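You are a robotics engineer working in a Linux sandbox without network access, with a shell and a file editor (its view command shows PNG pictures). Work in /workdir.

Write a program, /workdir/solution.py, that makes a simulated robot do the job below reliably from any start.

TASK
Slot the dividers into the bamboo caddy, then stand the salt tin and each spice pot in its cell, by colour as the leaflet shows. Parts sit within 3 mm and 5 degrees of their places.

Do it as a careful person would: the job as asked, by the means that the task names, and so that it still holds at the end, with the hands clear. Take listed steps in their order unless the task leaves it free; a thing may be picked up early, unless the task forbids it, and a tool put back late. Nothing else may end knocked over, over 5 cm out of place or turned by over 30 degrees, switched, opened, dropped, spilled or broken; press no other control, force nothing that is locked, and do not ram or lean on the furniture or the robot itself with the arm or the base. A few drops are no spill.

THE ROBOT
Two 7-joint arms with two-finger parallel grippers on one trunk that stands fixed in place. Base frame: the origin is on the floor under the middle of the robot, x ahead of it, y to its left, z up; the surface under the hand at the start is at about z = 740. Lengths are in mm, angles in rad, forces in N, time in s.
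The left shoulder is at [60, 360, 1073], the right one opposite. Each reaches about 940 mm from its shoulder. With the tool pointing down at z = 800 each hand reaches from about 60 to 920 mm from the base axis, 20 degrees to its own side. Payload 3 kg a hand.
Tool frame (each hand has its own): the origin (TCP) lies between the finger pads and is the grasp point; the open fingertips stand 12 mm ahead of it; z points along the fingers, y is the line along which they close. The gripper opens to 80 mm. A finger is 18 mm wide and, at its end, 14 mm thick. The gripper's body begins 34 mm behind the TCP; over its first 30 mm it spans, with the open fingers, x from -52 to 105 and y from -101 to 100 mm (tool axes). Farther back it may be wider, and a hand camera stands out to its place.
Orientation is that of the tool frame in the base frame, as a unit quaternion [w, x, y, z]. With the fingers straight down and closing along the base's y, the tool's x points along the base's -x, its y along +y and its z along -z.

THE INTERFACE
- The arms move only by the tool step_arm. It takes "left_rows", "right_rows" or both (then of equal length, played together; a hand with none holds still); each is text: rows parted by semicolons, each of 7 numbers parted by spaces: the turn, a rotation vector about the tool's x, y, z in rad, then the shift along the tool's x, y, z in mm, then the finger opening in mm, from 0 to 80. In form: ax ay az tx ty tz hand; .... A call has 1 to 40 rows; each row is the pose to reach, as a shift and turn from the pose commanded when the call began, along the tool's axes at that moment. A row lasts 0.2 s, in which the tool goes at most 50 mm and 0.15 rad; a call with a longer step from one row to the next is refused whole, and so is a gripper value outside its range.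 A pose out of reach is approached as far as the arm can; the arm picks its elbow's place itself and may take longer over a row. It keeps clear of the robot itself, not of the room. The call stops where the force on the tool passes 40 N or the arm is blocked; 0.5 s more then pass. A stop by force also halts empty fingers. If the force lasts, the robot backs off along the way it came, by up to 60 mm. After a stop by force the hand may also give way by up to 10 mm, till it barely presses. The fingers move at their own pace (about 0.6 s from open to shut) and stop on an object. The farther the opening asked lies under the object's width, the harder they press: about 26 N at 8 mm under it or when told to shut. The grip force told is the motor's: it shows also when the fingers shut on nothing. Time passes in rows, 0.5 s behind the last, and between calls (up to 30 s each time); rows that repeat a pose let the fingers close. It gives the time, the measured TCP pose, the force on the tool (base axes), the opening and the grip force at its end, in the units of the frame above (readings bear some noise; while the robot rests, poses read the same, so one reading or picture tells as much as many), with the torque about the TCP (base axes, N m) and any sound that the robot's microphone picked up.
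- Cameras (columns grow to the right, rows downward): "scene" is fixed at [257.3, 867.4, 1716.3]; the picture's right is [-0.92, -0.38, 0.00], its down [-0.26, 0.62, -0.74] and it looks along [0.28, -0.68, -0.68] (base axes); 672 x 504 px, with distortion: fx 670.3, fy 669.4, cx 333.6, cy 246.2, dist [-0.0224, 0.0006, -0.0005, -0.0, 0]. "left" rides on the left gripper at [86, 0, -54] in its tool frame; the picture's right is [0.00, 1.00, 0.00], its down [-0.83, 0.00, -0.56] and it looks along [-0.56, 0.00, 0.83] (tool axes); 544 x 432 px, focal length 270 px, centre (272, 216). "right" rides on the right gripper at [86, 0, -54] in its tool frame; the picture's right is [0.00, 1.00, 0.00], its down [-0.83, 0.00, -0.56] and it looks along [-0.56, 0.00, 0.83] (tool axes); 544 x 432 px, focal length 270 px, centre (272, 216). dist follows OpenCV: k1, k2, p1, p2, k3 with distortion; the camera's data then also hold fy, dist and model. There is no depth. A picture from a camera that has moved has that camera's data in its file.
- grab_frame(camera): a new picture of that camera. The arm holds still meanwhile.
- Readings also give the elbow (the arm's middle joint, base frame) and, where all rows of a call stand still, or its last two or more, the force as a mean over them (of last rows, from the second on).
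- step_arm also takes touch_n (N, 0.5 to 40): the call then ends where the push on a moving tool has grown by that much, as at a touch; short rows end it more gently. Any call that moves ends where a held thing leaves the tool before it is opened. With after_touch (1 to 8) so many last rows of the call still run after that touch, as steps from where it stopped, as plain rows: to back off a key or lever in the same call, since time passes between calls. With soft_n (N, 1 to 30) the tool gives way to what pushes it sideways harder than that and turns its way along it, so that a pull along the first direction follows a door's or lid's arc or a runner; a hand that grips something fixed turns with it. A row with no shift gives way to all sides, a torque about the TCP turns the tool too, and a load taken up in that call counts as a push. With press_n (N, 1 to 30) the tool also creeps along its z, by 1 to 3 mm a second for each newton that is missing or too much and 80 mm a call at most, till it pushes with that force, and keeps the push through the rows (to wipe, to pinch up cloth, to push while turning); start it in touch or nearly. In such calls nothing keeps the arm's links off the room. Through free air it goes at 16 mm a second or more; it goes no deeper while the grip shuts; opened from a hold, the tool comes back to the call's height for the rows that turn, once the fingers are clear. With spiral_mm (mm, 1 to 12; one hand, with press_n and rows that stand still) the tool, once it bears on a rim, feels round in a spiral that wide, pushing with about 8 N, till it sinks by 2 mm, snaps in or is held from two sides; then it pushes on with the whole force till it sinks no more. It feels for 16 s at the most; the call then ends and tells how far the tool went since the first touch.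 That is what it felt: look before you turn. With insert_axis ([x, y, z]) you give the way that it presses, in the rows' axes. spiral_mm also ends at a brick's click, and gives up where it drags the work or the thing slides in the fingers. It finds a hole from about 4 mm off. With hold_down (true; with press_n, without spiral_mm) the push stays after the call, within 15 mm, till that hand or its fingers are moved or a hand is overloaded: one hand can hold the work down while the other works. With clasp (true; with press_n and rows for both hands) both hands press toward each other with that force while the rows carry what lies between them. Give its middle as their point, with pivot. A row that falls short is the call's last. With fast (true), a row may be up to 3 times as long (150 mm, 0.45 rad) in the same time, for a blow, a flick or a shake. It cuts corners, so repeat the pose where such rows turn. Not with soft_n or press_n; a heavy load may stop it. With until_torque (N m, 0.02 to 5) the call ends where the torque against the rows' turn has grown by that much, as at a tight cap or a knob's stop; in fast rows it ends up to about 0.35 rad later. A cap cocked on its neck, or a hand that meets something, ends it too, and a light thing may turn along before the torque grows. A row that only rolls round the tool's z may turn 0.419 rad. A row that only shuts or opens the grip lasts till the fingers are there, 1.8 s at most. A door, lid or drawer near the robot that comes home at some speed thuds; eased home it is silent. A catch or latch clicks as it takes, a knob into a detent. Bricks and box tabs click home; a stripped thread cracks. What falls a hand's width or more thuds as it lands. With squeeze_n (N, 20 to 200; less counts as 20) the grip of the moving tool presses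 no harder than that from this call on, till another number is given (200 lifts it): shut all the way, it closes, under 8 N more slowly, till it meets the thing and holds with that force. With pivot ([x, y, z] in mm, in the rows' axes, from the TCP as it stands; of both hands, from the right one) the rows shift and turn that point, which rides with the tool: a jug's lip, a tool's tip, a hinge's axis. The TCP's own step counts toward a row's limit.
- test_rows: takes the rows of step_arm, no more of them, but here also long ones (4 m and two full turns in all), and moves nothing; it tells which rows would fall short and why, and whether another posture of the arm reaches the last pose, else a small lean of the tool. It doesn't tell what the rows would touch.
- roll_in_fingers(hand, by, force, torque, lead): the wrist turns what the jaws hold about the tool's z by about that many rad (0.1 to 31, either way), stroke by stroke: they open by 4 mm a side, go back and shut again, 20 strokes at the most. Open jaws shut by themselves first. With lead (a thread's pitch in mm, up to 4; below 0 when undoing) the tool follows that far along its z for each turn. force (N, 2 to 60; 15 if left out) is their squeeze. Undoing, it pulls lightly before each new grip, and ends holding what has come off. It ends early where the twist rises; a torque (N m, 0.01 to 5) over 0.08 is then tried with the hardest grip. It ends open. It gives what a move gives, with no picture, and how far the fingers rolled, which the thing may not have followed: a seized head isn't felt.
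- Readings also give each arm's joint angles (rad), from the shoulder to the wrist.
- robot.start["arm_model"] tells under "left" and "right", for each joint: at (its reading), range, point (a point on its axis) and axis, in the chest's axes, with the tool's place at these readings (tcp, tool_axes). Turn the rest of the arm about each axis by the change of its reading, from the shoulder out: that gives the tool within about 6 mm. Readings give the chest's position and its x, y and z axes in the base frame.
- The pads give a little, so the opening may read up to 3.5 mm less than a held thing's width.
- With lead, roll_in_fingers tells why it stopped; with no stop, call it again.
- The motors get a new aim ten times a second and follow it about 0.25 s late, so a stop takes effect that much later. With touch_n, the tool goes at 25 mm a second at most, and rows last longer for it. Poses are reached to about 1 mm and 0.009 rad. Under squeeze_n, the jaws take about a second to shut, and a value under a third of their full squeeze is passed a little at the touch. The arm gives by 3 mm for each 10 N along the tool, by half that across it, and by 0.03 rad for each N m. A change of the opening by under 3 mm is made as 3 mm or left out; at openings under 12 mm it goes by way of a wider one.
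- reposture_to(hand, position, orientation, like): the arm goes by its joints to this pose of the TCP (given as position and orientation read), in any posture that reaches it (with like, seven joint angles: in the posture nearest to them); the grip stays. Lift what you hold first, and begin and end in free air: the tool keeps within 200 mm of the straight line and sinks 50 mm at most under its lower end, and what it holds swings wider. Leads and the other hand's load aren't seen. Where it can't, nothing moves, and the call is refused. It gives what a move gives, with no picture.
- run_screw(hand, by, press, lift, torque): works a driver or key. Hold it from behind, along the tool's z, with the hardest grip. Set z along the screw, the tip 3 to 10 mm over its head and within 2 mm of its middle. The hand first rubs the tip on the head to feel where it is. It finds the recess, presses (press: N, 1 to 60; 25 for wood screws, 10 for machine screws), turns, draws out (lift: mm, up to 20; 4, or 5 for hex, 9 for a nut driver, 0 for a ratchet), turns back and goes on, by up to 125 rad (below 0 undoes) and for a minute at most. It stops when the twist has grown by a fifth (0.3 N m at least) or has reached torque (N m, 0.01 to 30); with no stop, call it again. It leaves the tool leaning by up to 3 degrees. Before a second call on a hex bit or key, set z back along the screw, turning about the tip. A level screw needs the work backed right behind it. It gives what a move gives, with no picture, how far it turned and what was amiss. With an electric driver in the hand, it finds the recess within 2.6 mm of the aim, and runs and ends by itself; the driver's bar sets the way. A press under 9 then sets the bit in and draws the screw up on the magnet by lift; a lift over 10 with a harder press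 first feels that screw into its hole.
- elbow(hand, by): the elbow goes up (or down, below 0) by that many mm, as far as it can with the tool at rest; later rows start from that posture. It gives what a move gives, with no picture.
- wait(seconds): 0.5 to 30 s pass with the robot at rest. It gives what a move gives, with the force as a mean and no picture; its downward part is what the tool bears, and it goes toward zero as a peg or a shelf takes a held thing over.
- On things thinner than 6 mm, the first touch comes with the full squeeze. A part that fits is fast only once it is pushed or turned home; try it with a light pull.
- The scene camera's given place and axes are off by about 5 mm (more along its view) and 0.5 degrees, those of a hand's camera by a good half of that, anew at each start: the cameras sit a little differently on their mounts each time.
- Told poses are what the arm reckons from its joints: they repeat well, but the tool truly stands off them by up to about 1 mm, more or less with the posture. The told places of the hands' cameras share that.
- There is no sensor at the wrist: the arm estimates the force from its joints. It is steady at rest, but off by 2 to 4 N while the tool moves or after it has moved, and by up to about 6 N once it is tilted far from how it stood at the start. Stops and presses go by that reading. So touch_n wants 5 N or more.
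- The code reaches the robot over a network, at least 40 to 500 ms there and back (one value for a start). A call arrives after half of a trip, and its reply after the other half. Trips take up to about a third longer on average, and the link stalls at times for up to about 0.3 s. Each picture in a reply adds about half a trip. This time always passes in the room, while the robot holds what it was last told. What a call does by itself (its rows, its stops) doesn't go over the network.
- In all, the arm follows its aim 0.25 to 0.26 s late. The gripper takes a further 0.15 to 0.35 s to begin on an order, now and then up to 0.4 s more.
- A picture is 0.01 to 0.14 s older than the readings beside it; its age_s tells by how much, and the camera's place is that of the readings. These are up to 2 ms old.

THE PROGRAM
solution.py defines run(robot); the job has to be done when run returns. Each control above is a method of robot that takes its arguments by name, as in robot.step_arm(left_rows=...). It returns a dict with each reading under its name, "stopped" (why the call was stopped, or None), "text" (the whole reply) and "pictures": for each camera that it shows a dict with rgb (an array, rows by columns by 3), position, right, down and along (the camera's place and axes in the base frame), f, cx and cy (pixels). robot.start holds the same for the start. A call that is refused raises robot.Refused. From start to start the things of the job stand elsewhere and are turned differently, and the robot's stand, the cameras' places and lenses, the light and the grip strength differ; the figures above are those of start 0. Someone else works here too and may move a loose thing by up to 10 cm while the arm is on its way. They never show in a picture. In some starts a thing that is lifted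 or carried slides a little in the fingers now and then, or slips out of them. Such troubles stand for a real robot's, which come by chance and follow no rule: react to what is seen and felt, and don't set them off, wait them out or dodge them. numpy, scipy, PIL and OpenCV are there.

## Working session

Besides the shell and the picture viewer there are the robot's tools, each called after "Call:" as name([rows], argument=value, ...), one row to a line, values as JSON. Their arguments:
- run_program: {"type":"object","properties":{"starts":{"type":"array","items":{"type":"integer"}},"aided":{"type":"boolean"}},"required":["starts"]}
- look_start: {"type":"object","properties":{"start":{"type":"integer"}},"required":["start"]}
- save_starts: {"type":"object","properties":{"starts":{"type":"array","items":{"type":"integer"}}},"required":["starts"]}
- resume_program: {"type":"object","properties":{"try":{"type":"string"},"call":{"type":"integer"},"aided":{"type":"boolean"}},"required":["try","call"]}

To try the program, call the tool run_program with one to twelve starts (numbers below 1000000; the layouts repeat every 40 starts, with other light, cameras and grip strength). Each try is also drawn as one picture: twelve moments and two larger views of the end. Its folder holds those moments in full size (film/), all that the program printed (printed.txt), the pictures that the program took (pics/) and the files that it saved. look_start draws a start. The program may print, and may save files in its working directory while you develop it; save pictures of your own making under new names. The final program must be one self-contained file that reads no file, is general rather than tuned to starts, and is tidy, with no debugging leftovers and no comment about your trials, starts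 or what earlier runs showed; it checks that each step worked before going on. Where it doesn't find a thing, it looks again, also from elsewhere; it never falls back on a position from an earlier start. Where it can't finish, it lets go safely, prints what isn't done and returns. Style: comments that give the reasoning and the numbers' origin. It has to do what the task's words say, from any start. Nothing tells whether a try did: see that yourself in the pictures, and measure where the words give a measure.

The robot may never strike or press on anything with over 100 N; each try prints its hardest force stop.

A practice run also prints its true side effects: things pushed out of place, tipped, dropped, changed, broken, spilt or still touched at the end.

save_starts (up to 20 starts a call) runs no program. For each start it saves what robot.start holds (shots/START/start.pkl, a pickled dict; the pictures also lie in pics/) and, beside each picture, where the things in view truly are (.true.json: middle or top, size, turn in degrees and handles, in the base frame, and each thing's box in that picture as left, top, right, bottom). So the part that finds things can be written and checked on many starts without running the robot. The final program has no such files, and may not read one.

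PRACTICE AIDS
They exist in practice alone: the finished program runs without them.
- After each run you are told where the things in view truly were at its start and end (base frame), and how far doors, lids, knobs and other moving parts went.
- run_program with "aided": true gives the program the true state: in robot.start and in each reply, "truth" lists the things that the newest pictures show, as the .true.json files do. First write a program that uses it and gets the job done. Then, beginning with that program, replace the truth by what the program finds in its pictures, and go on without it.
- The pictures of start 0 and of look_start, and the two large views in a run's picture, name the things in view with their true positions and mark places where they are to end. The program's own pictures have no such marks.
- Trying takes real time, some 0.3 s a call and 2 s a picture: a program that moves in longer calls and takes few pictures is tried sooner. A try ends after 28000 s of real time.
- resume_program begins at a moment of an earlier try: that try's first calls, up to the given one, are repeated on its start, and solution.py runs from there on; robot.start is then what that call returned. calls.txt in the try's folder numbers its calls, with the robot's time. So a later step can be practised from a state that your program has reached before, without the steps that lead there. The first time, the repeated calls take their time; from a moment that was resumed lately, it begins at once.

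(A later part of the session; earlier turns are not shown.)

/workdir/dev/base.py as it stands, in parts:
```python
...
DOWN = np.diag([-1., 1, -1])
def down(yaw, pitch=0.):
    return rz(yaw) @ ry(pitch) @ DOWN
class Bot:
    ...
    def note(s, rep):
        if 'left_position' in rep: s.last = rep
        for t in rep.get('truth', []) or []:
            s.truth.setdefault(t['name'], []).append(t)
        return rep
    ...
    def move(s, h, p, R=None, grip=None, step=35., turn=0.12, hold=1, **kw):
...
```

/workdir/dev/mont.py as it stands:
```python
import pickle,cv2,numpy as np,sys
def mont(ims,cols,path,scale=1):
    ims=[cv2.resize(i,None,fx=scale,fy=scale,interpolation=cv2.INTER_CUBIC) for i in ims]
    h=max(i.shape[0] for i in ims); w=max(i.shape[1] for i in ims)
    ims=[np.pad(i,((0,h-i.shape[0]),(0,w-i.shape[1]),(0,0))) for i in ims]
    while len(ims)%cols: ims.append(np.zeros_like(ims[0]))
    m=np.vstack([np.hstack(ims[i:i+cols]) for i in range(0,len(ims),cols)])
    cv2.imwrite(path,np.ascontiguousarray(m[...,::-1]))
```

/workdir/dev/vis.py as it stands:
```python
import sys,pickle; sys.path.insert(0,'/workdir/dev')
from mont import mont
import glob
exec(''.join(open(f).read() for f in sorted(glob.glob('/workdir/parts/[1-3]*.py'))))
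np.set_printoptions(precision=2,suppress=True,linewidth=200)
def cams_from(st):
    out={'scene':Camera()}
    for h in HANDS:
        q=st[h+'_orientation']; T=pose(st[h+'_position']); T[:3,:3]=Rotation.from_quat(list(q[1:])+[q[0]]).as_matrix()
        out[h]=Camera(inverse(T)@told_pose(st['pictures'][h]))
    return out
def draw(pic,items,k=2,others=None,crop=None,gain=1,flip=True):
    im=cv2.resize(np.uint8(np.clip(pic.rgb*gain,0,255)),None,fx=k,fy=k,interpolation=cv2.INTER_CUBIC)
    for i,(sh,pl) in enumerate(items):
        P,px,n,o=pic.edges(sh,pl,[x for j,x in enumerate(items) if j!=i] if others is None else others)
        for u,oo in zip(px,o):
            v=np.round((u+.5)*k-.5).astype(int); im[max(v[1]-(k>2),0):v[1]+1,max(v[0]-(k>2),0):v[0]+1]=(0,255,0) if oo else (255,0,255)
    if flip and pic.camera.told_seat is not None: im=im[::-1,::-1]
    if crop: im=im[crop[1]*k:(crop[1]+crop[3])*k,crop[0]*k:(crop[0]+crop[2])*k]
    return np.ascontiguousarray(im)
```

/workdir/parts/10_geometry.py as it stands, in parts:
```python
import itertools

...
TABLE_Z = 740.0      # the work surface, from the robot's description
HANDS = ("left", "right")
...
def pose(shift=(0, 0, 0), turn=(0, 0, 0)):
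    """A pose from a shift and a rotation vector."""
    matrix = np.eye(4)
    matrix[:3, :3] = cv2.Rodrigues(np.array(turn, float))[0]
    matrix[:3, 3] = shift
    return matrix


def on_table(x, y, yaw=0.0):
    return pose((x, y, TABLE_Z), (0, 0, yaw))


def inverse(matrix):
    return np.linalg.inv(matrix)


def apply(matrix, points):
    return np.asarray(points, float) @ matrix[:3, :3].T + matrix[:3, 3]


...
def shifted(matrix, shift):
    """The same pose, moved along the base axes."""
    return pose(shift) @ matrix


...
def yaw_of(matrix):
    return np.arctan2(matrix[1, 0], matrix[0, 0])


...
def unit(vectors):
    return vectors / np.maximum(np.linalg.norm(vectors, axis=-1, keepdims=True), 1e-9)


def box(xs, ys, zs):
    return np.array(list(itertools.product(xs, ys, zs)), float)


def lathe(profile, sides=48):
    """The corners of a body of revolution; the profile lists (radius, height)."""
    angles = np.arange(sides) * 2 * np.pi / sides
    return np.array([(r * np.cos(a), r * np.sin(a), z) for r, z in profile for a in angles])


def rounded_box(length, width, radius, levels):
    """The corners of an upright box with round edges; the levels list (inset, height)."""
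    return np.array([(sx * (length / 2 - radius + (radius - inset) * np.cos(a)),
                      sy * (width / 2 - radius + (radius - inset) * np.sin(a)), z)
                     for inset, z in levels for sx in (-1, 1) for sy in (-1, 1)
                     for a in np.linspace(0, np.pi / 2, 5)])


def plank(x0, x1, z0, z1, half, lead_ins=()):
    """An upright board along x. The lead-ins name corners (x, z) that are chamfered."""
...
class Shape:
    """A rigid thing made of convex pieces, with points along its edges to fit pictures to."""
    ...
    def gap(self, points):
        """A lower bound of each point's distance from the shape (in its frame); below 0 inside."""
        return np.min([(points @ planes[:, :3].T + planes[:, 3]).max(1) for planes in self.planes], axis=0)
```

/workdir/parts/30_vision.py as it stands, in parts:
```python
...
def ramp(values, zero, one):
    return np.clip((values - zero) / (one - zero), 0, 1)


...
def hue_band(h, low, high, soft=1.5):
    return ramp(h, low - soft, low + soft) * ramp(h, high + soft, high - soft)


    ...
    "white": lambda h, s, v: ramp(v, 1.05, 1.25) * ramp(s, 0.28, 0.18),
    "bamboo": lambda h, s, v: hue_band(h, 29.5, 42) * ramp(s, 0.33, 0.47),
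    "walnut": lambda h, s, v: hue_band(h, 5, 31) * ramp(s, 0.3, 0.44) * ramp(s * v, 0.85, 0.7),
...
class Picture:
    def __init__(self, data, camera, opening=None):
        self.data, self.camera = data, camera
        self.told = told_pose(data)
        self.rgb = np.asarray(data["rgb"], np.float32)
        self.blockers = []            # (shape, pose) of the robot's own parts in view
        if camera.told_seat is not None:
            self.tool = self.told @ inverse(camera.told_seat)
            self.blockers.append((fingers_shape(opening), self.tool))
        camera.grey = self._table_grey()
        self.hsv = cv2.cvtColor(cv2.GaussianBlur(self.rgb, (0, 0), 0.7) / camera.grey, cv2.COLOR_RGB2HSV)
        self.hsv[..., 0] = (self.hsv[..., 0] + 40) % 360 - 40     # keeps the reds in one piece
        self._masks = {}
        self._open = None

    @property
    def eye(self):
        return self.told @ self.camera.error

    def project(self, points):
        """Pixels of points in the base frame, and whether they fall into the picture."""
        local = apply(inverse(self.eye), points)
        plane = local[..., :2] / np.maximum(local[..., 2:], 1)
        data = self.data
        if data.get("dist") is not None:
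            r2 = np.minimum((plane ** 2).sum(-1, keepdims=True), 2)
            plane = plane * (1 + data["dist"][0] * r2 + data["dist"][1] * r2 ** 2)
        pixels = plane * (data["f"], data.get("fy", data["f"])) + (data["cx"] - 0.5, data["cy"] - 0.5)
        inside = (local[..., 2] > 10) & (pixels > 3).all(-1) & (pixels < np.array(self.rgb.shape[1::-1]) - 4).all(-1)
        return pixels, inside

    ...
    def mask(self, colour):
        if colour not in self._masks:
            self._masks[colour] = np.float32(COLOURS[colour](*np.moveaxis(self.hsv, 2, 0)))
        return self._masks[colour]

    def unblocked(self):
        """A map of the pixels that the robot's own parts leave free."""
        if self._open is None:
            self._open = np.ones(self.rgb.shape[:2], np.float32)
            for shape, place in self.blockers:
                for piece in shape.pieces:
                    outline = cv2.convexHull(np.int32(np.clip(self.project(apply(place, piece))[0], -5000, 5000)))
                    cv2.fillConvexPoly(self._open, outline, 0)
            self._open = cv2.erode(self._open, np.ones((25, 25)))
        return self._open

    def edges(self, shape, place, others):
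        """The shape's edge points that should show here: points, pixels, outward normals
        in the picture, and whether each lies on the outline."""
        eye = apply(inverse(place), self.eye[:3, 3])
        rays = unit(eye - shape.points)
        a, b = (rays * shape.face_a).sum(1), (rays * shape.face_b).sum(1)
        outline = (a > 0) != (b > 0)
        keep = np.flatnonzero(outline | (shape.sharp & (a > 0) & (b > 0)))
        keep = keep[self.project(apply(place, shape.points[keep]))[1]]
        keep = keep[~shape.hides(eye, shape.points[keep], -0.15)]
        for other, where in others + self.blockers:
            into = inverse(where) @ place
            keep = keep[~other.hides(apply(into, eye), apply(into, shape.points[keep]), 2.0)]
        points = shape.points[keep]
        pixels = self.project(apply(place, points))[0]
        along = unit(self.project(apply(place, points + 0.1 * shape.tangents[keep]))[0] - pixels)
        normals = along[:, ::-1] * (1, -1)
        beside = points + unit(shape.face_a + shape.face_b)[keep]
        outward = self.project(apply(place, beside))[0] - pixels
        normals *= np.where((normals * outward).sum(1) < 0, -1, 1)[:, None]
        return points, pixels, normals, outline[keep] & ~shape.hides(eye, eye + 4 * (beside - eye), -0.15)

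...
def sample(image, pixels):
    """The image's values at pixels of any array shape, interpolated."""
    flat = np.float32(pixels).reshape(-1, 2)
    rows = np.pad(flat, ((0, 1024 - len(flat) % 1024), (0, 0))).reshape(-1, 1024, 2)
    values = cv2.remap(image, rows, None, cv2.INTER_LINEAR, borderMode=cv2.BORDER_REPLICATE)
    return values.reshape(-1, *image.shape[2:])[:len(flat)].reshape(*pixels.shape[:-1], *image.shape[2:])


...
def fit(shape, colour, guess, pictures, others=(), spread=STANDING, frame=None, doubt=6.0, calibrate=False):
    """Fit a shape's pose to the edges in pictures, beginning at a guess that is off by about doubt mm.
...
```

View /workdir/pics/a.png

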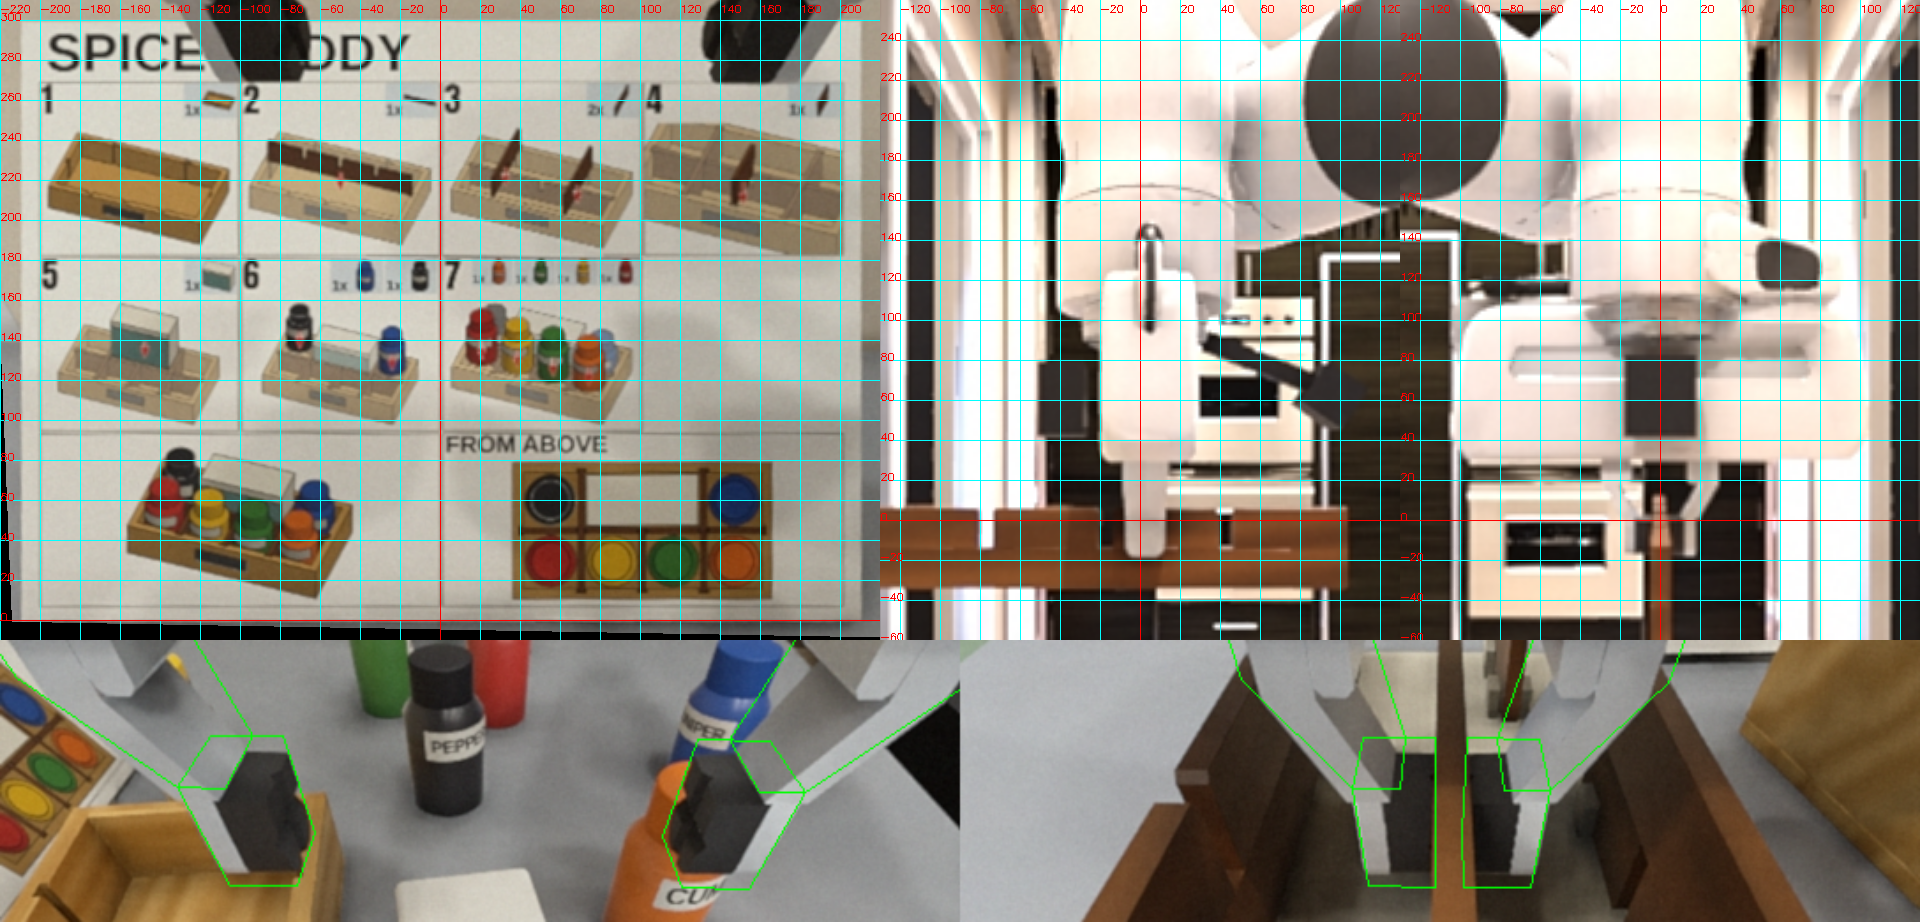

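```bash
cd /workdir; cat > parts/20_parts.py <<'E'
# ----------------------------------------------------------------------------
# The parts. All sizes were measured from close pictures; each part's origin
# lies in the middle of its underside, with x along its length.
# ----------------------------------------------------------------------------

SLOT = 7.0           # width of grooves and notches; the dividers are 6 thick
LEAD_IN = 1.5        # chamfer at the mouths of the slots and at the dividers' lower corners
FLOOR, RIM = 6.0, 46.0     # of the caddy, over its underside
HOLDER_FLOOR = 8.0


def caddy_pieces():
    """Outer walls 6 thick, lined with 4 mm boards that leave the grooves open between them.

    Seen from the front (the side with the plate and three grooves), x runs right and y back.
    """
    pieces = [box((-121, 121), (-61, 61), (0, FLOOR))]
    pieces += [box((-127, 127), (s * 61, s * 67), (0, RIM)) for s in (-1, 1)]
    pieces += [box((s * 121, s * 127), (-61, 61), (0, RIM)) for s in (-1, 1)]
    for yaw, offset, half, grooves in ((0, 59, 121, (-60, 60)), (0, -59, 121, (-60, 0, 60)),
                                       (np.pi / 2, 119, 57, (0,)), (np.pi / 2, -119, 57, (0,))):
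        ends = [-half] + [groove + s * SLOT / 2 for groove in grooves for s in (-1, 1)] + [half]
        for x0, x1 in zip(ends[::2], ends[1::2]):
            liner = plank(x0, x1, FLOOR, RIM, 2, [(x, RIM) for x in (x0, x1) if abs(x) != half])
            pieces.append(apply(pose(turn=(0, 0, yaw)) @ pose((0, offset, 0)), liner))
    return pieces


def divider_pieces(length, lower_notches=(), upper_notches=()):
    """A board 6 thick and 40 high, with notches to half its height at the given x."""
    pieces = []
    for z0, z1, edge, notches in ((0, 20, 0, lower_notches), (20, 40, 40, upper_notches)):
        ends = [-length / 2] + [notch + s * SLOT / 2 for notch in notches for s in (-1, 1)] + [length / 2]
        for x0, x1 in zip(ends[::2], ends[1::2]):
            if x1 > x0:
                pieces.append(plank(x0, x1, z0, z1, 3, [(x, edge) for x in (x0, x1) if edge == 0 or abs(x) < length / 2]))
    return pieces


def finger_pieces(opening):
    """The pads, and the shanks that slant outward from them, in the tool's frame."""
    pad = box((-9, 9), (0, 14), (-6, 12))
    shank = np.vstack([box((-9, 9), (6, 14), (-6,)), box((-11, 11), (14, 27), (-24, -45))])
    return [(piece + (0, opening / 2, 0)) * (1, s, 1) for s in (-1, 1) for piece in (pad, shank)]


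@functools.cache
def fingers_shape(opening):
    return Shape(finger_pieces(opening), 30)


@functools.cache
def hand_shape(opening):
    """All of the gripper: fingers, body, the block on its back, camera with its stay, wrist."""
    return Shape(finger_pieces(opening) + [
        box((-30, 30), (-101, 101), (-34, -115)), box((-52, -30), (-19, 19), (-43, -85)),
        np.vstack([box((72, 110), (-16, 16), (-56, -72)), box((84, 98), (-16, 16), (-42,)), box((30,), (-8, 8), (-98,))]),
        lathe([(60, -115), (60, -270)], 8)], 8)


class Kind:
    """A sort of part: its exact shape, a plain one for keeping clear of it, and its symmetry."""

    def __init__(self, pieces, hull=None, turns=(0, np.pi), spacing=4.0):
        self.shape = Shape(pieces, spacing)
        corners = self.shape.corners
        self.hull = Shape(hull or [box(*zip(corners.min(0), corners.max(0)))], 8)
        self.turns = turns                 # the turns about z that leave it the same; None: any
        self.height = self.shape.size[2]


CADDY = Kind(caddy_pieces(), hull=caddy_pieces()[:1] + [
    piece for s in (-1, 1) for piece in (box((-127, 127), (s * 57, s * 67), (0, RIM)), box((s * 117, s * 127), (-57, 57), (0, RIM)))])
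LONG = Kind(divider_pieces(241, upper_notches=(-60, 0, 60)), spacing=2.5)
CROSS = Kind(divider_pieces(121, lower_notches=(0,)), spacing=2.5)
SHORT = Kind(divider_pieces(63.5, lower_notches=(28.75,)), turns=(0,), spacing=2.0)    # its +x end is a tab
DIVIDERS = (LONG, CROSS, SHORT)
POT_PROFILES = ([(23, 0), (25, 2), (25, 58), (18.5, 68)], [(19, 68), (19, 86)])      # body and cap
POT = Kind([lathe(profile) for profile in POT_PROFILES], [lathe(profile, 16) for profile in POT_PROFILES], turns=None)
TIN = Kind([rounded_box(108, 48, 4, [(2, 0), (0, 2), (0, 72)]),
            rounded_box(109, 49, 5, [(0.5, 72), (0, 73), (0, 80), (2, 82)])]
           + [box((-50, 50), (s * 24, s * 24.2), (2, 29)) for s in (-1, 1)])          # its teal bands

# The leaflet is a sheet of 420 x 300 that leans back by 30 degrees on a foot 193 deep;
# its origin is under the middle of its lower edge.
SHEET = pose((0, 0, 5), (-np.pi / 6, 0, 0))
SHEET_CORNERS = apply(SHEET, box((-210, 210), (0, 1), (0, 300)))
LEAFLET = Kind([SHEET_CORNERS], [np.vstack([SHEET_CORNERS, box((-210, 210), (0, 193), (0,))])], turns=(0,), spacing=8)


E
sed -i 's/^import itertools/import functools\nimport itertools/' parts/10_geometry.py
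cat > parts/35_search.py <<'E'
# ----------------------------------------------------------------------------
# Searching the table
# ----------------------------------------------------------------------------

WORK_AREA = ((300, 1010), (-520, 580))     # what the hands can reach of the table


def spots(colour, points, facing=(0, 0, 0), wanted=True):
    """Points of a thing where a colour should (or should not) show when seen from the facing side."""
    return colour, np.asarray(points, float), np.broadcast_to(np.asarray(facing, float), np.shape(points)), wanted


def surround(colour, corners, margin=7.0):
    """Spots just outside a thing: beyond its top on the far side, before its foot on the near side."""
    angles = np.arange(16) * np.pi / 8
    outward = np.c_[np.cos(angles), np.sin(angles), np.zeros(16)]
    low, high = corners.min(0), corners.max(0)
    rim = np.clip((low + high) / 2 + outward * (high - low) * 0.6, low, high)
    outward = unit(np.isclose(rim, high) * (1.0, 1.0, 0) - np.isclose(rim, low) * (1.0, 1.0, 0) + 0.01 * outward)
    rim += margin * outward
    return [spots(colour, rim * (1, 1, 0) + (0, 0, z), side * outward, False) for z, side in ((high[2], -1), (low[2], 1))]


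@functools.cache
def signature(kind, colour, rest):
    """The spots by which a thing is known when it rests in the given way."""
    shape, resting = kind.shape, rest_pose(kind, rest)
    if kind is LEAFLET:
        facing = -SHEET[:3, 1]
        paper = np.vstack([box(np.linspace(-195, 195, 7), (0,), (8, 93, 181)), box((-190, 15, 190), (0,), (30, 60))])
        wood = np.vstack([box(np.linspace(40, 162, 5), (0,), (13, 45, 77)), [(-140, 0, 36), (-85, 0, 24), (-160, 0, 220), (-135, 0, 215)]])
        beside = np.vstack([box((-222, 222), (0,), (10, 40, 70)), box(np.linspace(-195, 195, 7), (0,), (-18,))])
        return [spots("white", apply(SHEET, paper), facing), spots("wood", apply(SHEET, wood), facing),
                spots("white", apply(SHEET, beside), facing, False)]
    if kind is TIN:
        # Only its sunlit top face is sure to be whiter than the table; the bands tell it from paper.
        corners = apply(resting, shape.corners)
        low, high = corners.min(0) + 6, corners.max(0) - 6
        top = box(np.linspace(low[0], high[0], 5), np.linspace(low[1], high[1], 3), (high[2] + 6,))
        bands = [spots("teal", apply(resting, box((-42, -15, 15, 42), (s * 24,), (9, 22))), s * resting[:3, 1] - (0, 0, 0.2)) for s in (-1, 1)]
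        return [spots("pale", top)] + bands + surround("pale", corners)[:1]
    inner = shape.centre + (np.random.default_rng(0).random((4000, 3)) - 0.5) * shape.size
    inner = inner[shape.gap(inner) < (-2 if kind is not POT else -4)][:48]
    return [spots(colour, apply(resting, inner))] + surround(colour, apply(resting, shape.corners))


def rest_pose(kind, rest):
    """A thing's pose over the table's spot (0, 0) when it stands, stands in the holder or lies."""
    if rest in ("standing", "racked"):
        return pose((0, 0, HOLDER_FLOOR if rest == "racked" else 0))
    turned = pose(turn={"lying": (np.pi / 2, 0, 0), "lying over": (-np.pi / 2, 0, 0), "on end": (0, np.pi / 2, 0),
                        "upside down": (np.pi, 0, 0)}[rest])
    corners = apply(turned, kind.shape.corners)
    return shifted(turned, -np.r_[(corners.min(0) + corners.max(0))[:2] / 2, corners[:, 2].min()])


def likeness(marks, places, pictures, free):
    """For each place (x, y, yaw): the share of wanted spots that show their colour, less that of the others."""
    cos, sin = np.cos(places[:, 2:]), np.sin(places[:, 2:])

    def turned(vectors):
        x, y, z = vectors.T
        return np.stack([cos * x - sin * y, sin * x + cos * y, 0 * cos + z], axis=-1)

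    hits, counts = np.zeros((2, 2, len(places)))
    for colour, points, facing, wanted in marks:
        world = turned(points) + np.c_[places[:, :2], np.full(len(places), TABLE_Z)][:, None]
        facing = turned(facing)
        for picture, unexplained in zip(pictures, free):
            pixels, seen = picture.project(world)
            seen = (seen & ((facing * (picture.eye[:3, 3] - world)).sum(-1) >= 0)) * sample(unexplained, pixels)
            hits[int(wanted)] += (seen * sample(picture.mask(colour), pixels)).sum(1)
            counts[int(wanted)] += seen.sum(1)
    # The added counts keep a place that is hardly in view from scoring by luck.
    return hits[1] / (counts[1] + 8) - (hits[0] + 0.5) / (counts[0] + 2)


def search(kind, colour, pictures, others, rests=("standing",), area=WORK_AREA):
    """Find a thing in pictures; what the other (shape, pose) pairs cover is left out.

    A grid of places is scored by colour, and the best few are fitted. Gives a Fit or None.
    """
    free = [picture.uncovered(others) for picture in pictures]
    step = 5.0 if kind in DIVIDERS else 7.0 if kind in (POT, TIN) else 14.0
    grid = box(np.arange(*area[0], step), np.arange(*area[1], step), (0,))
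    best, best_merit = None, 0.0
    for rest in rests:
        marks, resting = signature(kind, colour, rest), rest_pose(kind, rest)
        if kind is LEAFLET:       # it faces the robot from the far side of the table
            cells, yaws = grid[grid[:, 0] > 700], np.radians(np.arange(-114, -65, 4))
        else:                     # keep the cells whose middle shows the colour, then try all turns there
            heart = apply(resting, kind.shape.centre + (0, 0, 0)) if kind is not TIN else marks[0][1].mean(0)
            cells = grid[likeness([spots(marks[0][0], np.tile(heart, (40, 1))[:1])], grid, pictures, free) > 0.055 - 0.25]
            half_turn = kind.turns != (0,) and rest in ("standing", "racked")
            yaws = [0.0] if kind is POT and half_turn else np.arange(0, np.pi * (1 if half_turn else 2), 1.4 * step / kind.shape.radius)
        if len(cells) == 0:
            continue
        places = np.array([(x, y, yaw) for x, y, _ in cells for yaw in yaws])
        scores = np.concatenate([likeness(marks, part, pictures, free) for part in np.array_split(places, len(places) // 2000 + 1)])
        for _ in range(3):
            x, y, yaw = places[scores.argmax()]
            if scores.max() < max(0.3, 0.8 * best_merit):
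                break
            scores[np.hypot(places[:, 0] - x, places[:, 1] - y) < 25] = 0
            frame = on_table(x, y, yaw)
            found = fit(kind.shape, None if kind in (TIN, LEAFLET) else colour, frame @ resting, pictures, others, frame=frame, doubt=step)
            frame = found.place @ inverse(resting)
            found.likeness = likeness(marks, np.array([(*frame[:2, 3], yaw_of(frame))]), pictures, free)[0]
            found.rest = rest
            if found.likeness * found.support > best_merit:
                best, best_merit = found, found.likeness * found.support
    return best


E
python3 - <<'E'
f='/workdir/parts/30_vision.py'; s=open(f).read()
old=s[s.index("    def unblocked"):s.index("    def edges(")]
new='''    def uncovered(self, others):
        """A map of the pixels that neither the fingers nor the given (shape, pose) pairs cover."""
        free = np.ones(self.rgb.shape[:2], np.float32)
        for margin, group in ((14, self.blockers), (2, others)):
            for shape, place in group:
                for piece in shape.pieces:
                    corners = apply(place, piece)
                    corners = corners[apply(inverse(self.eye), corners)[:, 2] > 5]
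                    if len(corners):
                        outline = cv2.convexHull(np.int32(np.round(np.clip(self.project(corners)[0], -9000, 9000))))
                        cv2.fillConvexPoly(free, outline, 0)
                        cv2.polylines(free, [outline], True, 0, 2 * margin)
        return free

'''
s=s.replace(old,new).replace("        self._open = None\n","")
s=s.replace('''        self.blockers = []            # (shape, pose) of the robot's own parts in view
        if camera.told_seat is not None:
            self.tool = self.told @ inverse(camera.told_seat)
            self.blockers.append((fingers_shape(opening), self.tool))
''','''        self.tool = self.told @ inverse(camera.told_seat)
        self.blockers = [(fingers_shape(round(opening)), self.tool)]
''')
old=s[s.index("        data = self.data\n        if data.get"):s.index("        inside = (local")]
s=s.replace(old,'''        pixels = plane * self.data["f"] + (self.data["cx"] - 0.5, self.data["cy"] - 0.5)\n''')
s=s.replace('''    "bamboo":''','''    "pale": lambda h, s, v: ramp(v, 1.12, 1.32) * ramp(s, 0.24, 0.15),
    "wood": lambda h, s, v: hue_band(h, 10, 48) * ramp(s, 0.3, 0.45),
    "bamboo":''')
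open(f,'w').write(s)
E
sed -i "s/out={'scene':Camera()}/out={}/" dev/vis.py
cat > dev/t4.py <<'E'
exec(open('/workdir/dev/vis.py').read())
import json,time
POTS={'paprika':'red','turmeric':'yellow','oregano':'green','cumin':'orange','pepper':'black','juniper':'blue'}
leaf={}
for s in map(int,sys.argv[1:]) if sys.argv[1:] else range(40):
    st=pickle.load(open(f'shots/{s}/start.pkl','rb')); C=cams_from(st)
    P=[Picture(st['pictures'][h],C[h],80) for h in HANDS]
    tr={}
    for c in ['scene','left','right']:
        for t in json.load(open(f'shots/{s}/pics/000_{c}.true.json'))['things']: tr.setdefault(t['name'],[]).append(t)
    known=[]; out=[]; t0=time.time()
    for name,kind,col in [('bamboo caddy',CADDY,'bamboo'),('sea salt tin',TIN,'white')]+[(k+' pot',POT,v) for k,v in POTS.items()]+[('leaflet',LEAFLET,'white'),('long divider',LONG,'walnut'),('cross divider',CROSS,'walnut'),('cross divider',CROSS,'walnut'),('short divider',SHORT,'walnut')]:
        r=search(kind,col,P,known,('racked',) if kind in DIVIDERS else ('standing',))
        if r is None: out.append(name[:4]+' --'); continue
        known.append((kind.shape,r.place))
        if kind is LEAFLET:
            leaf[s]=r.place; out.append(f'leaf {r.place[:2,3].round()} {np.degrees(yaw_of(r.place)):.0f} L{r.likeness:.2f} S{r.support:.2f}'); continue
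        e=min(np.linalg.norm(r.place[:2,3]-t['centre'][:2]) for t in tr[name])
        out.append(f'{name[:4]} {e:.0f}{"!!" if e>9 else ""}({r.likeness*100:.0f},{r.support*100:.0f})')
    print(s,f'{time.time()-t0:.0f}s',' '.join(out),flush=True)
if not sys.argv[1:]: pickle.dump(leaf,open('dev/leaf.pkl','wb'))
E
timeout 560 python3 dev/t4.py 0 1 2 3 4 5
```

```text
0 5s bamb 6(48,64) sea  5(51,63) papr 4(79,82) turm 0(84,67) oreg 6(69,84) cumi 4(69,57) pepp 4(70,64) juni 4(83,43) leaf [828. -63.] -89 L0.55 S0.77 long 6(72,77) cros 5(83,88) cros 5(82,85) shor 5(78,70)
1 6s bamb 2(63,74) sea  3(66,57) papr 3(76,46) turm 3(65,67) oreg 3(78,70) cumi 3(82,53) pepp 2(76,70) juni 2(76,76) leaf [790. 206.] -91 L0.69 S0.99 long 3(77,91) cros 2(83,90) cros 3(82,90) shor 3(79,69)
2 5s bamb 3(65,87) sea  5(64,51) papr 4(83,88) turm 3(66,67) oreg 2(83,95) cumi 4(78,86) pepp 3(64,68) juni 3(79,75) leaf [835.  69.] -91 L0.70 S0.89 long 2(82,91) cros 1(83,91) cros 1(83,88) shor 3(82,83)
3 5s bamb 2(63,89) sea  3(52,64) papr 3(83,62) turm 3(82,70) oreg 5(83,81) cumi 4(81,91) pepp 3(52,58) juni -- leaf [795. 155.] -93 L0.65 S0.83 long 1(80,92) cros 1(82,92) cros 2(83,88) shor 2(82,84)
4 4s bamb 3(54,93) sea  3(49,78) papr 2(78,87) turm 2(76,96) oreg 2(67,96) cumi 6(78,40) pepp 1(77,89) juni -- leaf [835.  70.] -91 L0.76 S0.94 long 5(81,90) cros 6(83,91) cros 5(82,90) shor 7(79,88)
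5 4s bamb 2(56,86) sea  1(61,80) papr 1(83,79) turm 3(64,96) oreg 2(86,83) cumi 2(88,91) pepp 2(79,90) juni 2(86,85) leaf [894. -68.] -89 L0.59 S0.84 long 8(69,82) cros 2(83,99) cros 2(83,89) shor 4(83,91)
```

```bash
cd /workdir; timeout 560 python3 dev/t4.py > dev/t4.log; grep -c . dev/t4.log; python3 - <<'E'
import re
for l in open('/workdir/dev/t4.log'):
    bad=re.findall(r'\w+ +(?:--|\d+!!\(\d+,\d+\))',l); lf=re.search(r'leaf.*?S\d\.\d+',l)
    print(l.split()[0],bad,lf.group(0) if lf else None)
E
cat > dev/e3.py <<'E'
def run(robot):
    b = Bot(robot)
    b.move('right', [400, -450, 1050])
    h='left'
    for base in ([700,60,900],[790,40,900]):
        b.move(h, base, down(0))
        p,R=b.pose(h); cmd=p.copy()
        def step(d,n,hold=1,**kw):
            nonlocal cmd
            d=np.array(d,float); t=DOWN.T@d
            rows=[np.r_[0,0,0,t*k/n,80] for k in list(range(1,n+1))+[n]*hold]
            rep=b.note(robot.step_arm(left_rows=';'.join(' '.join('%.4f'%v for v in r) for r in rows),**kw))
            cmd=cmd+d; p1,R1=b.pose(h)
            print(d,n,hold,kw,'err',np.round(p1-cmd,1),np.round(Rot.from_matrix(R1@DOWN.T).as_rotvec(),3),rep[h+'_contact_force'],rep['t'])
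        step([0,0,0],1); step([0,0,0],1,5)
        for i in range(4): step([0.5,0,0],1)
        for i in range(4): step([0,-0.5,0],1)
        for i in range(3): step([-1,1,0],1)
        for i in range(3): step([0,0,-10],2)
        step([0,0,-30],6); step([0,0,60],2); step([0,0,-30],6,touch_n=6); step([0,0,-30],6,0,touch_n=6); step([0,0,0],1,5); step([0,0,60],2,0); step([0,0,0],1,5)
    print(robot.test_rows(left_rows='0 0 0 -50 0 0 80; 0 0 0 -200 0 0 80; 0 0 2.5 0 0 0 80;0 0 -2.5 0 0 0 80'))
E
cat dev/base.py dev/e3.py > solution.py
```

```text
40
0 [] leaf [828. -63.] -89 L0.55 S0.77
1 [] leaf [790. 206.] -91 L0.69 S0.99
2 [] leaf [835.  69.] -91 L0.70 S0.89
3 ['juni --'] leaf [795. 155.] -93 L0.65 S0.83
4 ['juni --'] leaf [835.  70.] -91 L0.76 S0.94
5 [] leaf [894. -68.] -89 L0.59 S0.84
6 [] leaf [839.  23.] -91 L0.65 S0.73
7 ['cumi 397!!(17,34)', 'juni --'] leaf [827.   5.] -94 L0.70 S1.00
8 [] leaf [888. 116.] -89 L0.57 S0.92
9 ['juni --'] leaf [812.  78.] -90 L0.77 S0.84
10 ['sea  12!!(45,37)'] leaf [828.  55.] -91 L0.57 S0.95
11 ['papr 11!!(83,89)', 'turm 10!!(81,78)', 'oreg 10!!(74,71)', 'pepp 10!!(69,73)', 'cros 10!!(55,47)'] leaf [927. -43.] -91 L0.72 S0.80
12 [] leaf [892.  40.] -88 L0.73 S1.00
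13 ['cros 102!!(65,53)', 'cros 20!!(47,62)', 'shor 105!!(76,81)'] leaf [893. -21.] -88 L0.67 S0.93
14 [] leaf [895. 102.] -87 L0.41 S0.86
15 ['bamb 88!!(52,51)', 'oreg 10!!(77,73)'] leaf [920.  55.] -89 L0.47 S0.90
16 [] leaf [869. 117.] -92 L0.72 S1.00
17 ['turm 10!!(66,51)', 'oreg 9!!(79,66)', 'long 11!!(75,70)'] leaf [928.  81.] -90 L0.54 S0.85
18 [] leaf [825. -75.] -91 L0.61 S0.97
19 [] leaf [827.  10.] -90 L0.72 S0.99
20 [] leaf [895.  67.] -91 L0.69 S0.90
21 [] leaf [928.  63.] -90 L0.68 S0.92
22 ['sea  12!!(43,31)'] leaf [839.  21.] -92 L0.60 S0.81
23 [] leaf [837.  90.] -89 L0.58 S0.87
24 ['sea  --'] leaf [ 810. -114.] -88 L0.58 S0.70
25 ['sea  585!!(9,45)', 'cros 166!!(51,62)', 'shor 104!!(78,94)'] leaf [834.  40.] -93 L0.71 S0.80
26 [] leaf [934.  92.] -90 L0.73 S0.92
27 [] leaf [832.  20.] -88 L0.63 S0.88
28 ['juni --'] leaf [805.   1.] -85 L0.65 S0.86
29 ['oreg 296!!(60,45)'] leaf [913.  93.] -89 L0.58 S0.97
30 ['sea  14!!(44,38)', 'cumi --', 'shor 15!!(80,73)'] leaf [917. 111.] -91 L0.52 S0.96
31 [] leaf [837. 171.] -90 L0.69 S0.84
32 [] leaf [931.  40.] -89 L0.53 S0.87
33 [] leaf [880. 154.] -89 L0.65 S0.94
34 [] leaf [844. -34.] -91 L0.58 S0.89
35 [] leaf [878.  67.] -89 L0.56 S0.95
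36 ['sea  372!!(39,2)'] leaf [839.  26.] -90 L0.72 S0.64
37 ['juni --'] leaf [821.  54.] -91 L0.61 S0.98
38 ['pepp 53!!(59,44)'] leaf [924. 150.] -89 L0.66 S0.98
39 ['bamb 26!!(53,38)', 'pepp 491!!(50,22)'] leaf [931. 138.] -89 L0.40 S0.97
```

Call:
run_program(starts=[0], aided=true)

```text
start 0: the program ran to its end; ended at 64 s after 50 calls; force stops 0; side effects: none; picture: runs/006_start0/film.png
truly, at the start (base frame, mm): bamboo caddy middle [711.0, 3.0, 763.0], turned -83.0 degrees; long divider middle [705.0, 300.0, 768.0], turned -2.0 degrees; cross divider middle [653.0, 257.0, 768.0], turned -2.0 degrees; cross divider middle [651.0, 212.0, 768.0], turned -2.0 degrees; short divider middle [785.0, 229.0, 768.0], turned -2.0 degrees; paprika pot middle [561.0, -326.0, 783.0], turned -31.0 degrees; turmeric pot middle [761.0, -189.0, 783.0], turned 133.0 degrees; oregano pot middle [655.0, -344.0, 783.0], turned -58.0 degrees; cumin pot middle [481.0, -69.0, 783.0], turned -150.0 degrees; pepper pot middle [597.0, -201.0, 783.0], turned -146.0 degrees; juniper pot middle [417.0, -215.0, 783.0], turned 118.0 degrees; sea salt tin middle [570.0, 35.0, 781.0], turned 100.0 degrees; pulp strainer middle [595.0, -480.0, 755.0], turned -90.0 degrees; divider holder middle [703.0, 255.0, 749.0], turned -92.0 degrees
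truly, at the end (base frame, mm): bamboo caddy middle [692.0, -34.0, 763.0], turned -83.0 degrees; long divider middle [705.0, 300.0, 768.0], turned -2.0 degrees; cross divider middle [653.0, 257.0, 768.0], turned -2.0 degrees; cross divider middle [651.0, 212.0, 768.0], turned -2.0 degrees; short divider middle [785.0, 229.0, 768.0], turned -2.0 degrees; paprika pot middle [561.0, -326.0, 783.0], turned -31.0 degrees; turmeric pot middle [761.0, -189.0, 783.0], turned 133.0 degrees; oregano pot middle [655.0, -344.0, 783.0], turned -58.0 degrees; cumin pot middle [481.0, -69.0, 783.0], turned -150.0 degrees; pepper pot middle [597.0, -201.0, 783.0], turned -146.0 degrees; juniper pot middle [417.0, -215.0, 783.0], turned 118.0 degrees; sea salt tin middle [570.0, 35.0, 781.0], turned 100.0 degrees; leaflet middle [926.0, -60.0, 873.0], turned -89.0 degrees; divider holder middle [703.0, 255.0, 749.0], turned -92.0 degrees; pulp strainer middle [595.0, -480.0, 755.0], turned -90.0 degrees; drip dish middle [555.0, -625.0, 749.0], turned -90.0 degrees
re of the arm reaches the last pose)', 'left hand would fall short': 'row 1, 2, 3, 4 (row 1: the arm is stretched; short by 38.0 mm and 0.0 rad; another posture of the arm reaches the last pose)', 'truth': [{'name': 'bamboo caddy', 'centre': [692.0, -34.0, 763.0], 'size': [254.0, 134.0, 46.0], 'yaw': -83.0, 'tilt': 0, 'foot_top_z': [740.0, 786.0]}, {'name': 'long divider', 'centre': [705.0, 300.0, 768.0], 'size': [241.0, 6.0, 40.0], 'yaw': -2.0, 'tilt': 0, 'foot_top_z': [748.0, 788.0]}, {'name': 'cross divider', 'centre': [653.0, 257.0, 768.0], 'size': [121.0, 6.0, 40.0], 'yaw': -2.0, 'tilt': 0, 'foot_top_z': [748.0, 788.0]}, {'name': 'cross divider', 'centre': [651.0, 212.0, 768.0], 'size': [121.0, 6.0, 40.0], 'yaw': -2.0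, 'tilt': 0, 'foot_top_z': [748.0, 788.0]}, {'name': 'short divider', 'centre': [785.0, 229.0, 768.0], 'size': [64.0, 6.0, 40.0], 'yaw': -2.0, 'tilt': 0, 'foot_top_z': [748.0, 788.0]}, {'name': 'paprika pot', 'centre': [561.0, -326.0, 783.0], 'size': [50.0, 50.0, 86.0], 'yaw': -31.0, 'tilt': 0, 'foot_top_z': [740.0, 826.0]}, {'name': 'turmeric pot', 'centre': [761.0, -189.0, 783.0], 'size': [50.0, 50.0, 86.0], 'yaw': 133.0, 'tilt': 0, 'foot_top_z': [740.0, 826.0]}, {'name': 'oregano pot', 'centre': [655.0, -344.0, 783.0], 'size': [50.0, 50.0, 86.0], 'yaw': -58.0, 'tilt': 0, 'foot_top_z': [740.0, 826.0]}, {'name': 'cumin pot', 'centre': [481.0, -69.0, 783.0], 'size': [50.0, 50.0, 86.0], 'yaw': -150.0, 'tilt': 0, 'foot_top_z': [740.0, 826.0]}, {'name': 'pepper pot', 'centre': [597.0, -201.0, 783.0], 'size': [50.0, 50.0, 86.0], 'yaw': -146.0, 'tilt': 0, 'foot_top_z': [740.0, 826.0]}, {'name': 'juniper pot', 'centre': [417.0, -215.0, 783.0], 'size': [50.0, 50.0, 86.0], 'yaw': 118.0, 'tilt': 0, 'foot_top_z': [740.0, 826.0]}, {'name': 'sea salt tin', 'centre': [570.0, 35.0, 781.0], 'size': [109.0, 49.0, 82.0], 'yaw': 100.0, 'tilt': 0, 'foot_top_z': [740.0, 822.0]}, {'name': 'leaflet', 'centre': [926.0, -60.0, 873.0], 'size': [420.0, 193.0, 265.0], 'yaw': -89.0, 'tilt': 0, 'foot_top_z': [740.0, 1005.0]}, {'name': 'divider holder', 'centre': [703.0, 255.0, 749.0], 'size': [124.0, 240.0, 18.0], 'yaw': -92.0, 'tilt': 0, 'foot_top_z': [740.0, 758.0]}, {'name': 'pulp strainer', 'centre': [595.0, -480.0, 755.0], 'size': [112.0, 112.0, 30.0], 'yaw': -90.0, 'tilt': 0, 'foot_top_z': [740.0, 770.0]}, {'name': 'drip dish', 'centre': [555.0, -625.0, 749.0], 'size': [70.0, 70.0, 19.0], 'yaw': -90.0, 'tilt': 0, 'foot_top_z': [740.0, 759.0]}], 'pictures': {}}
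```

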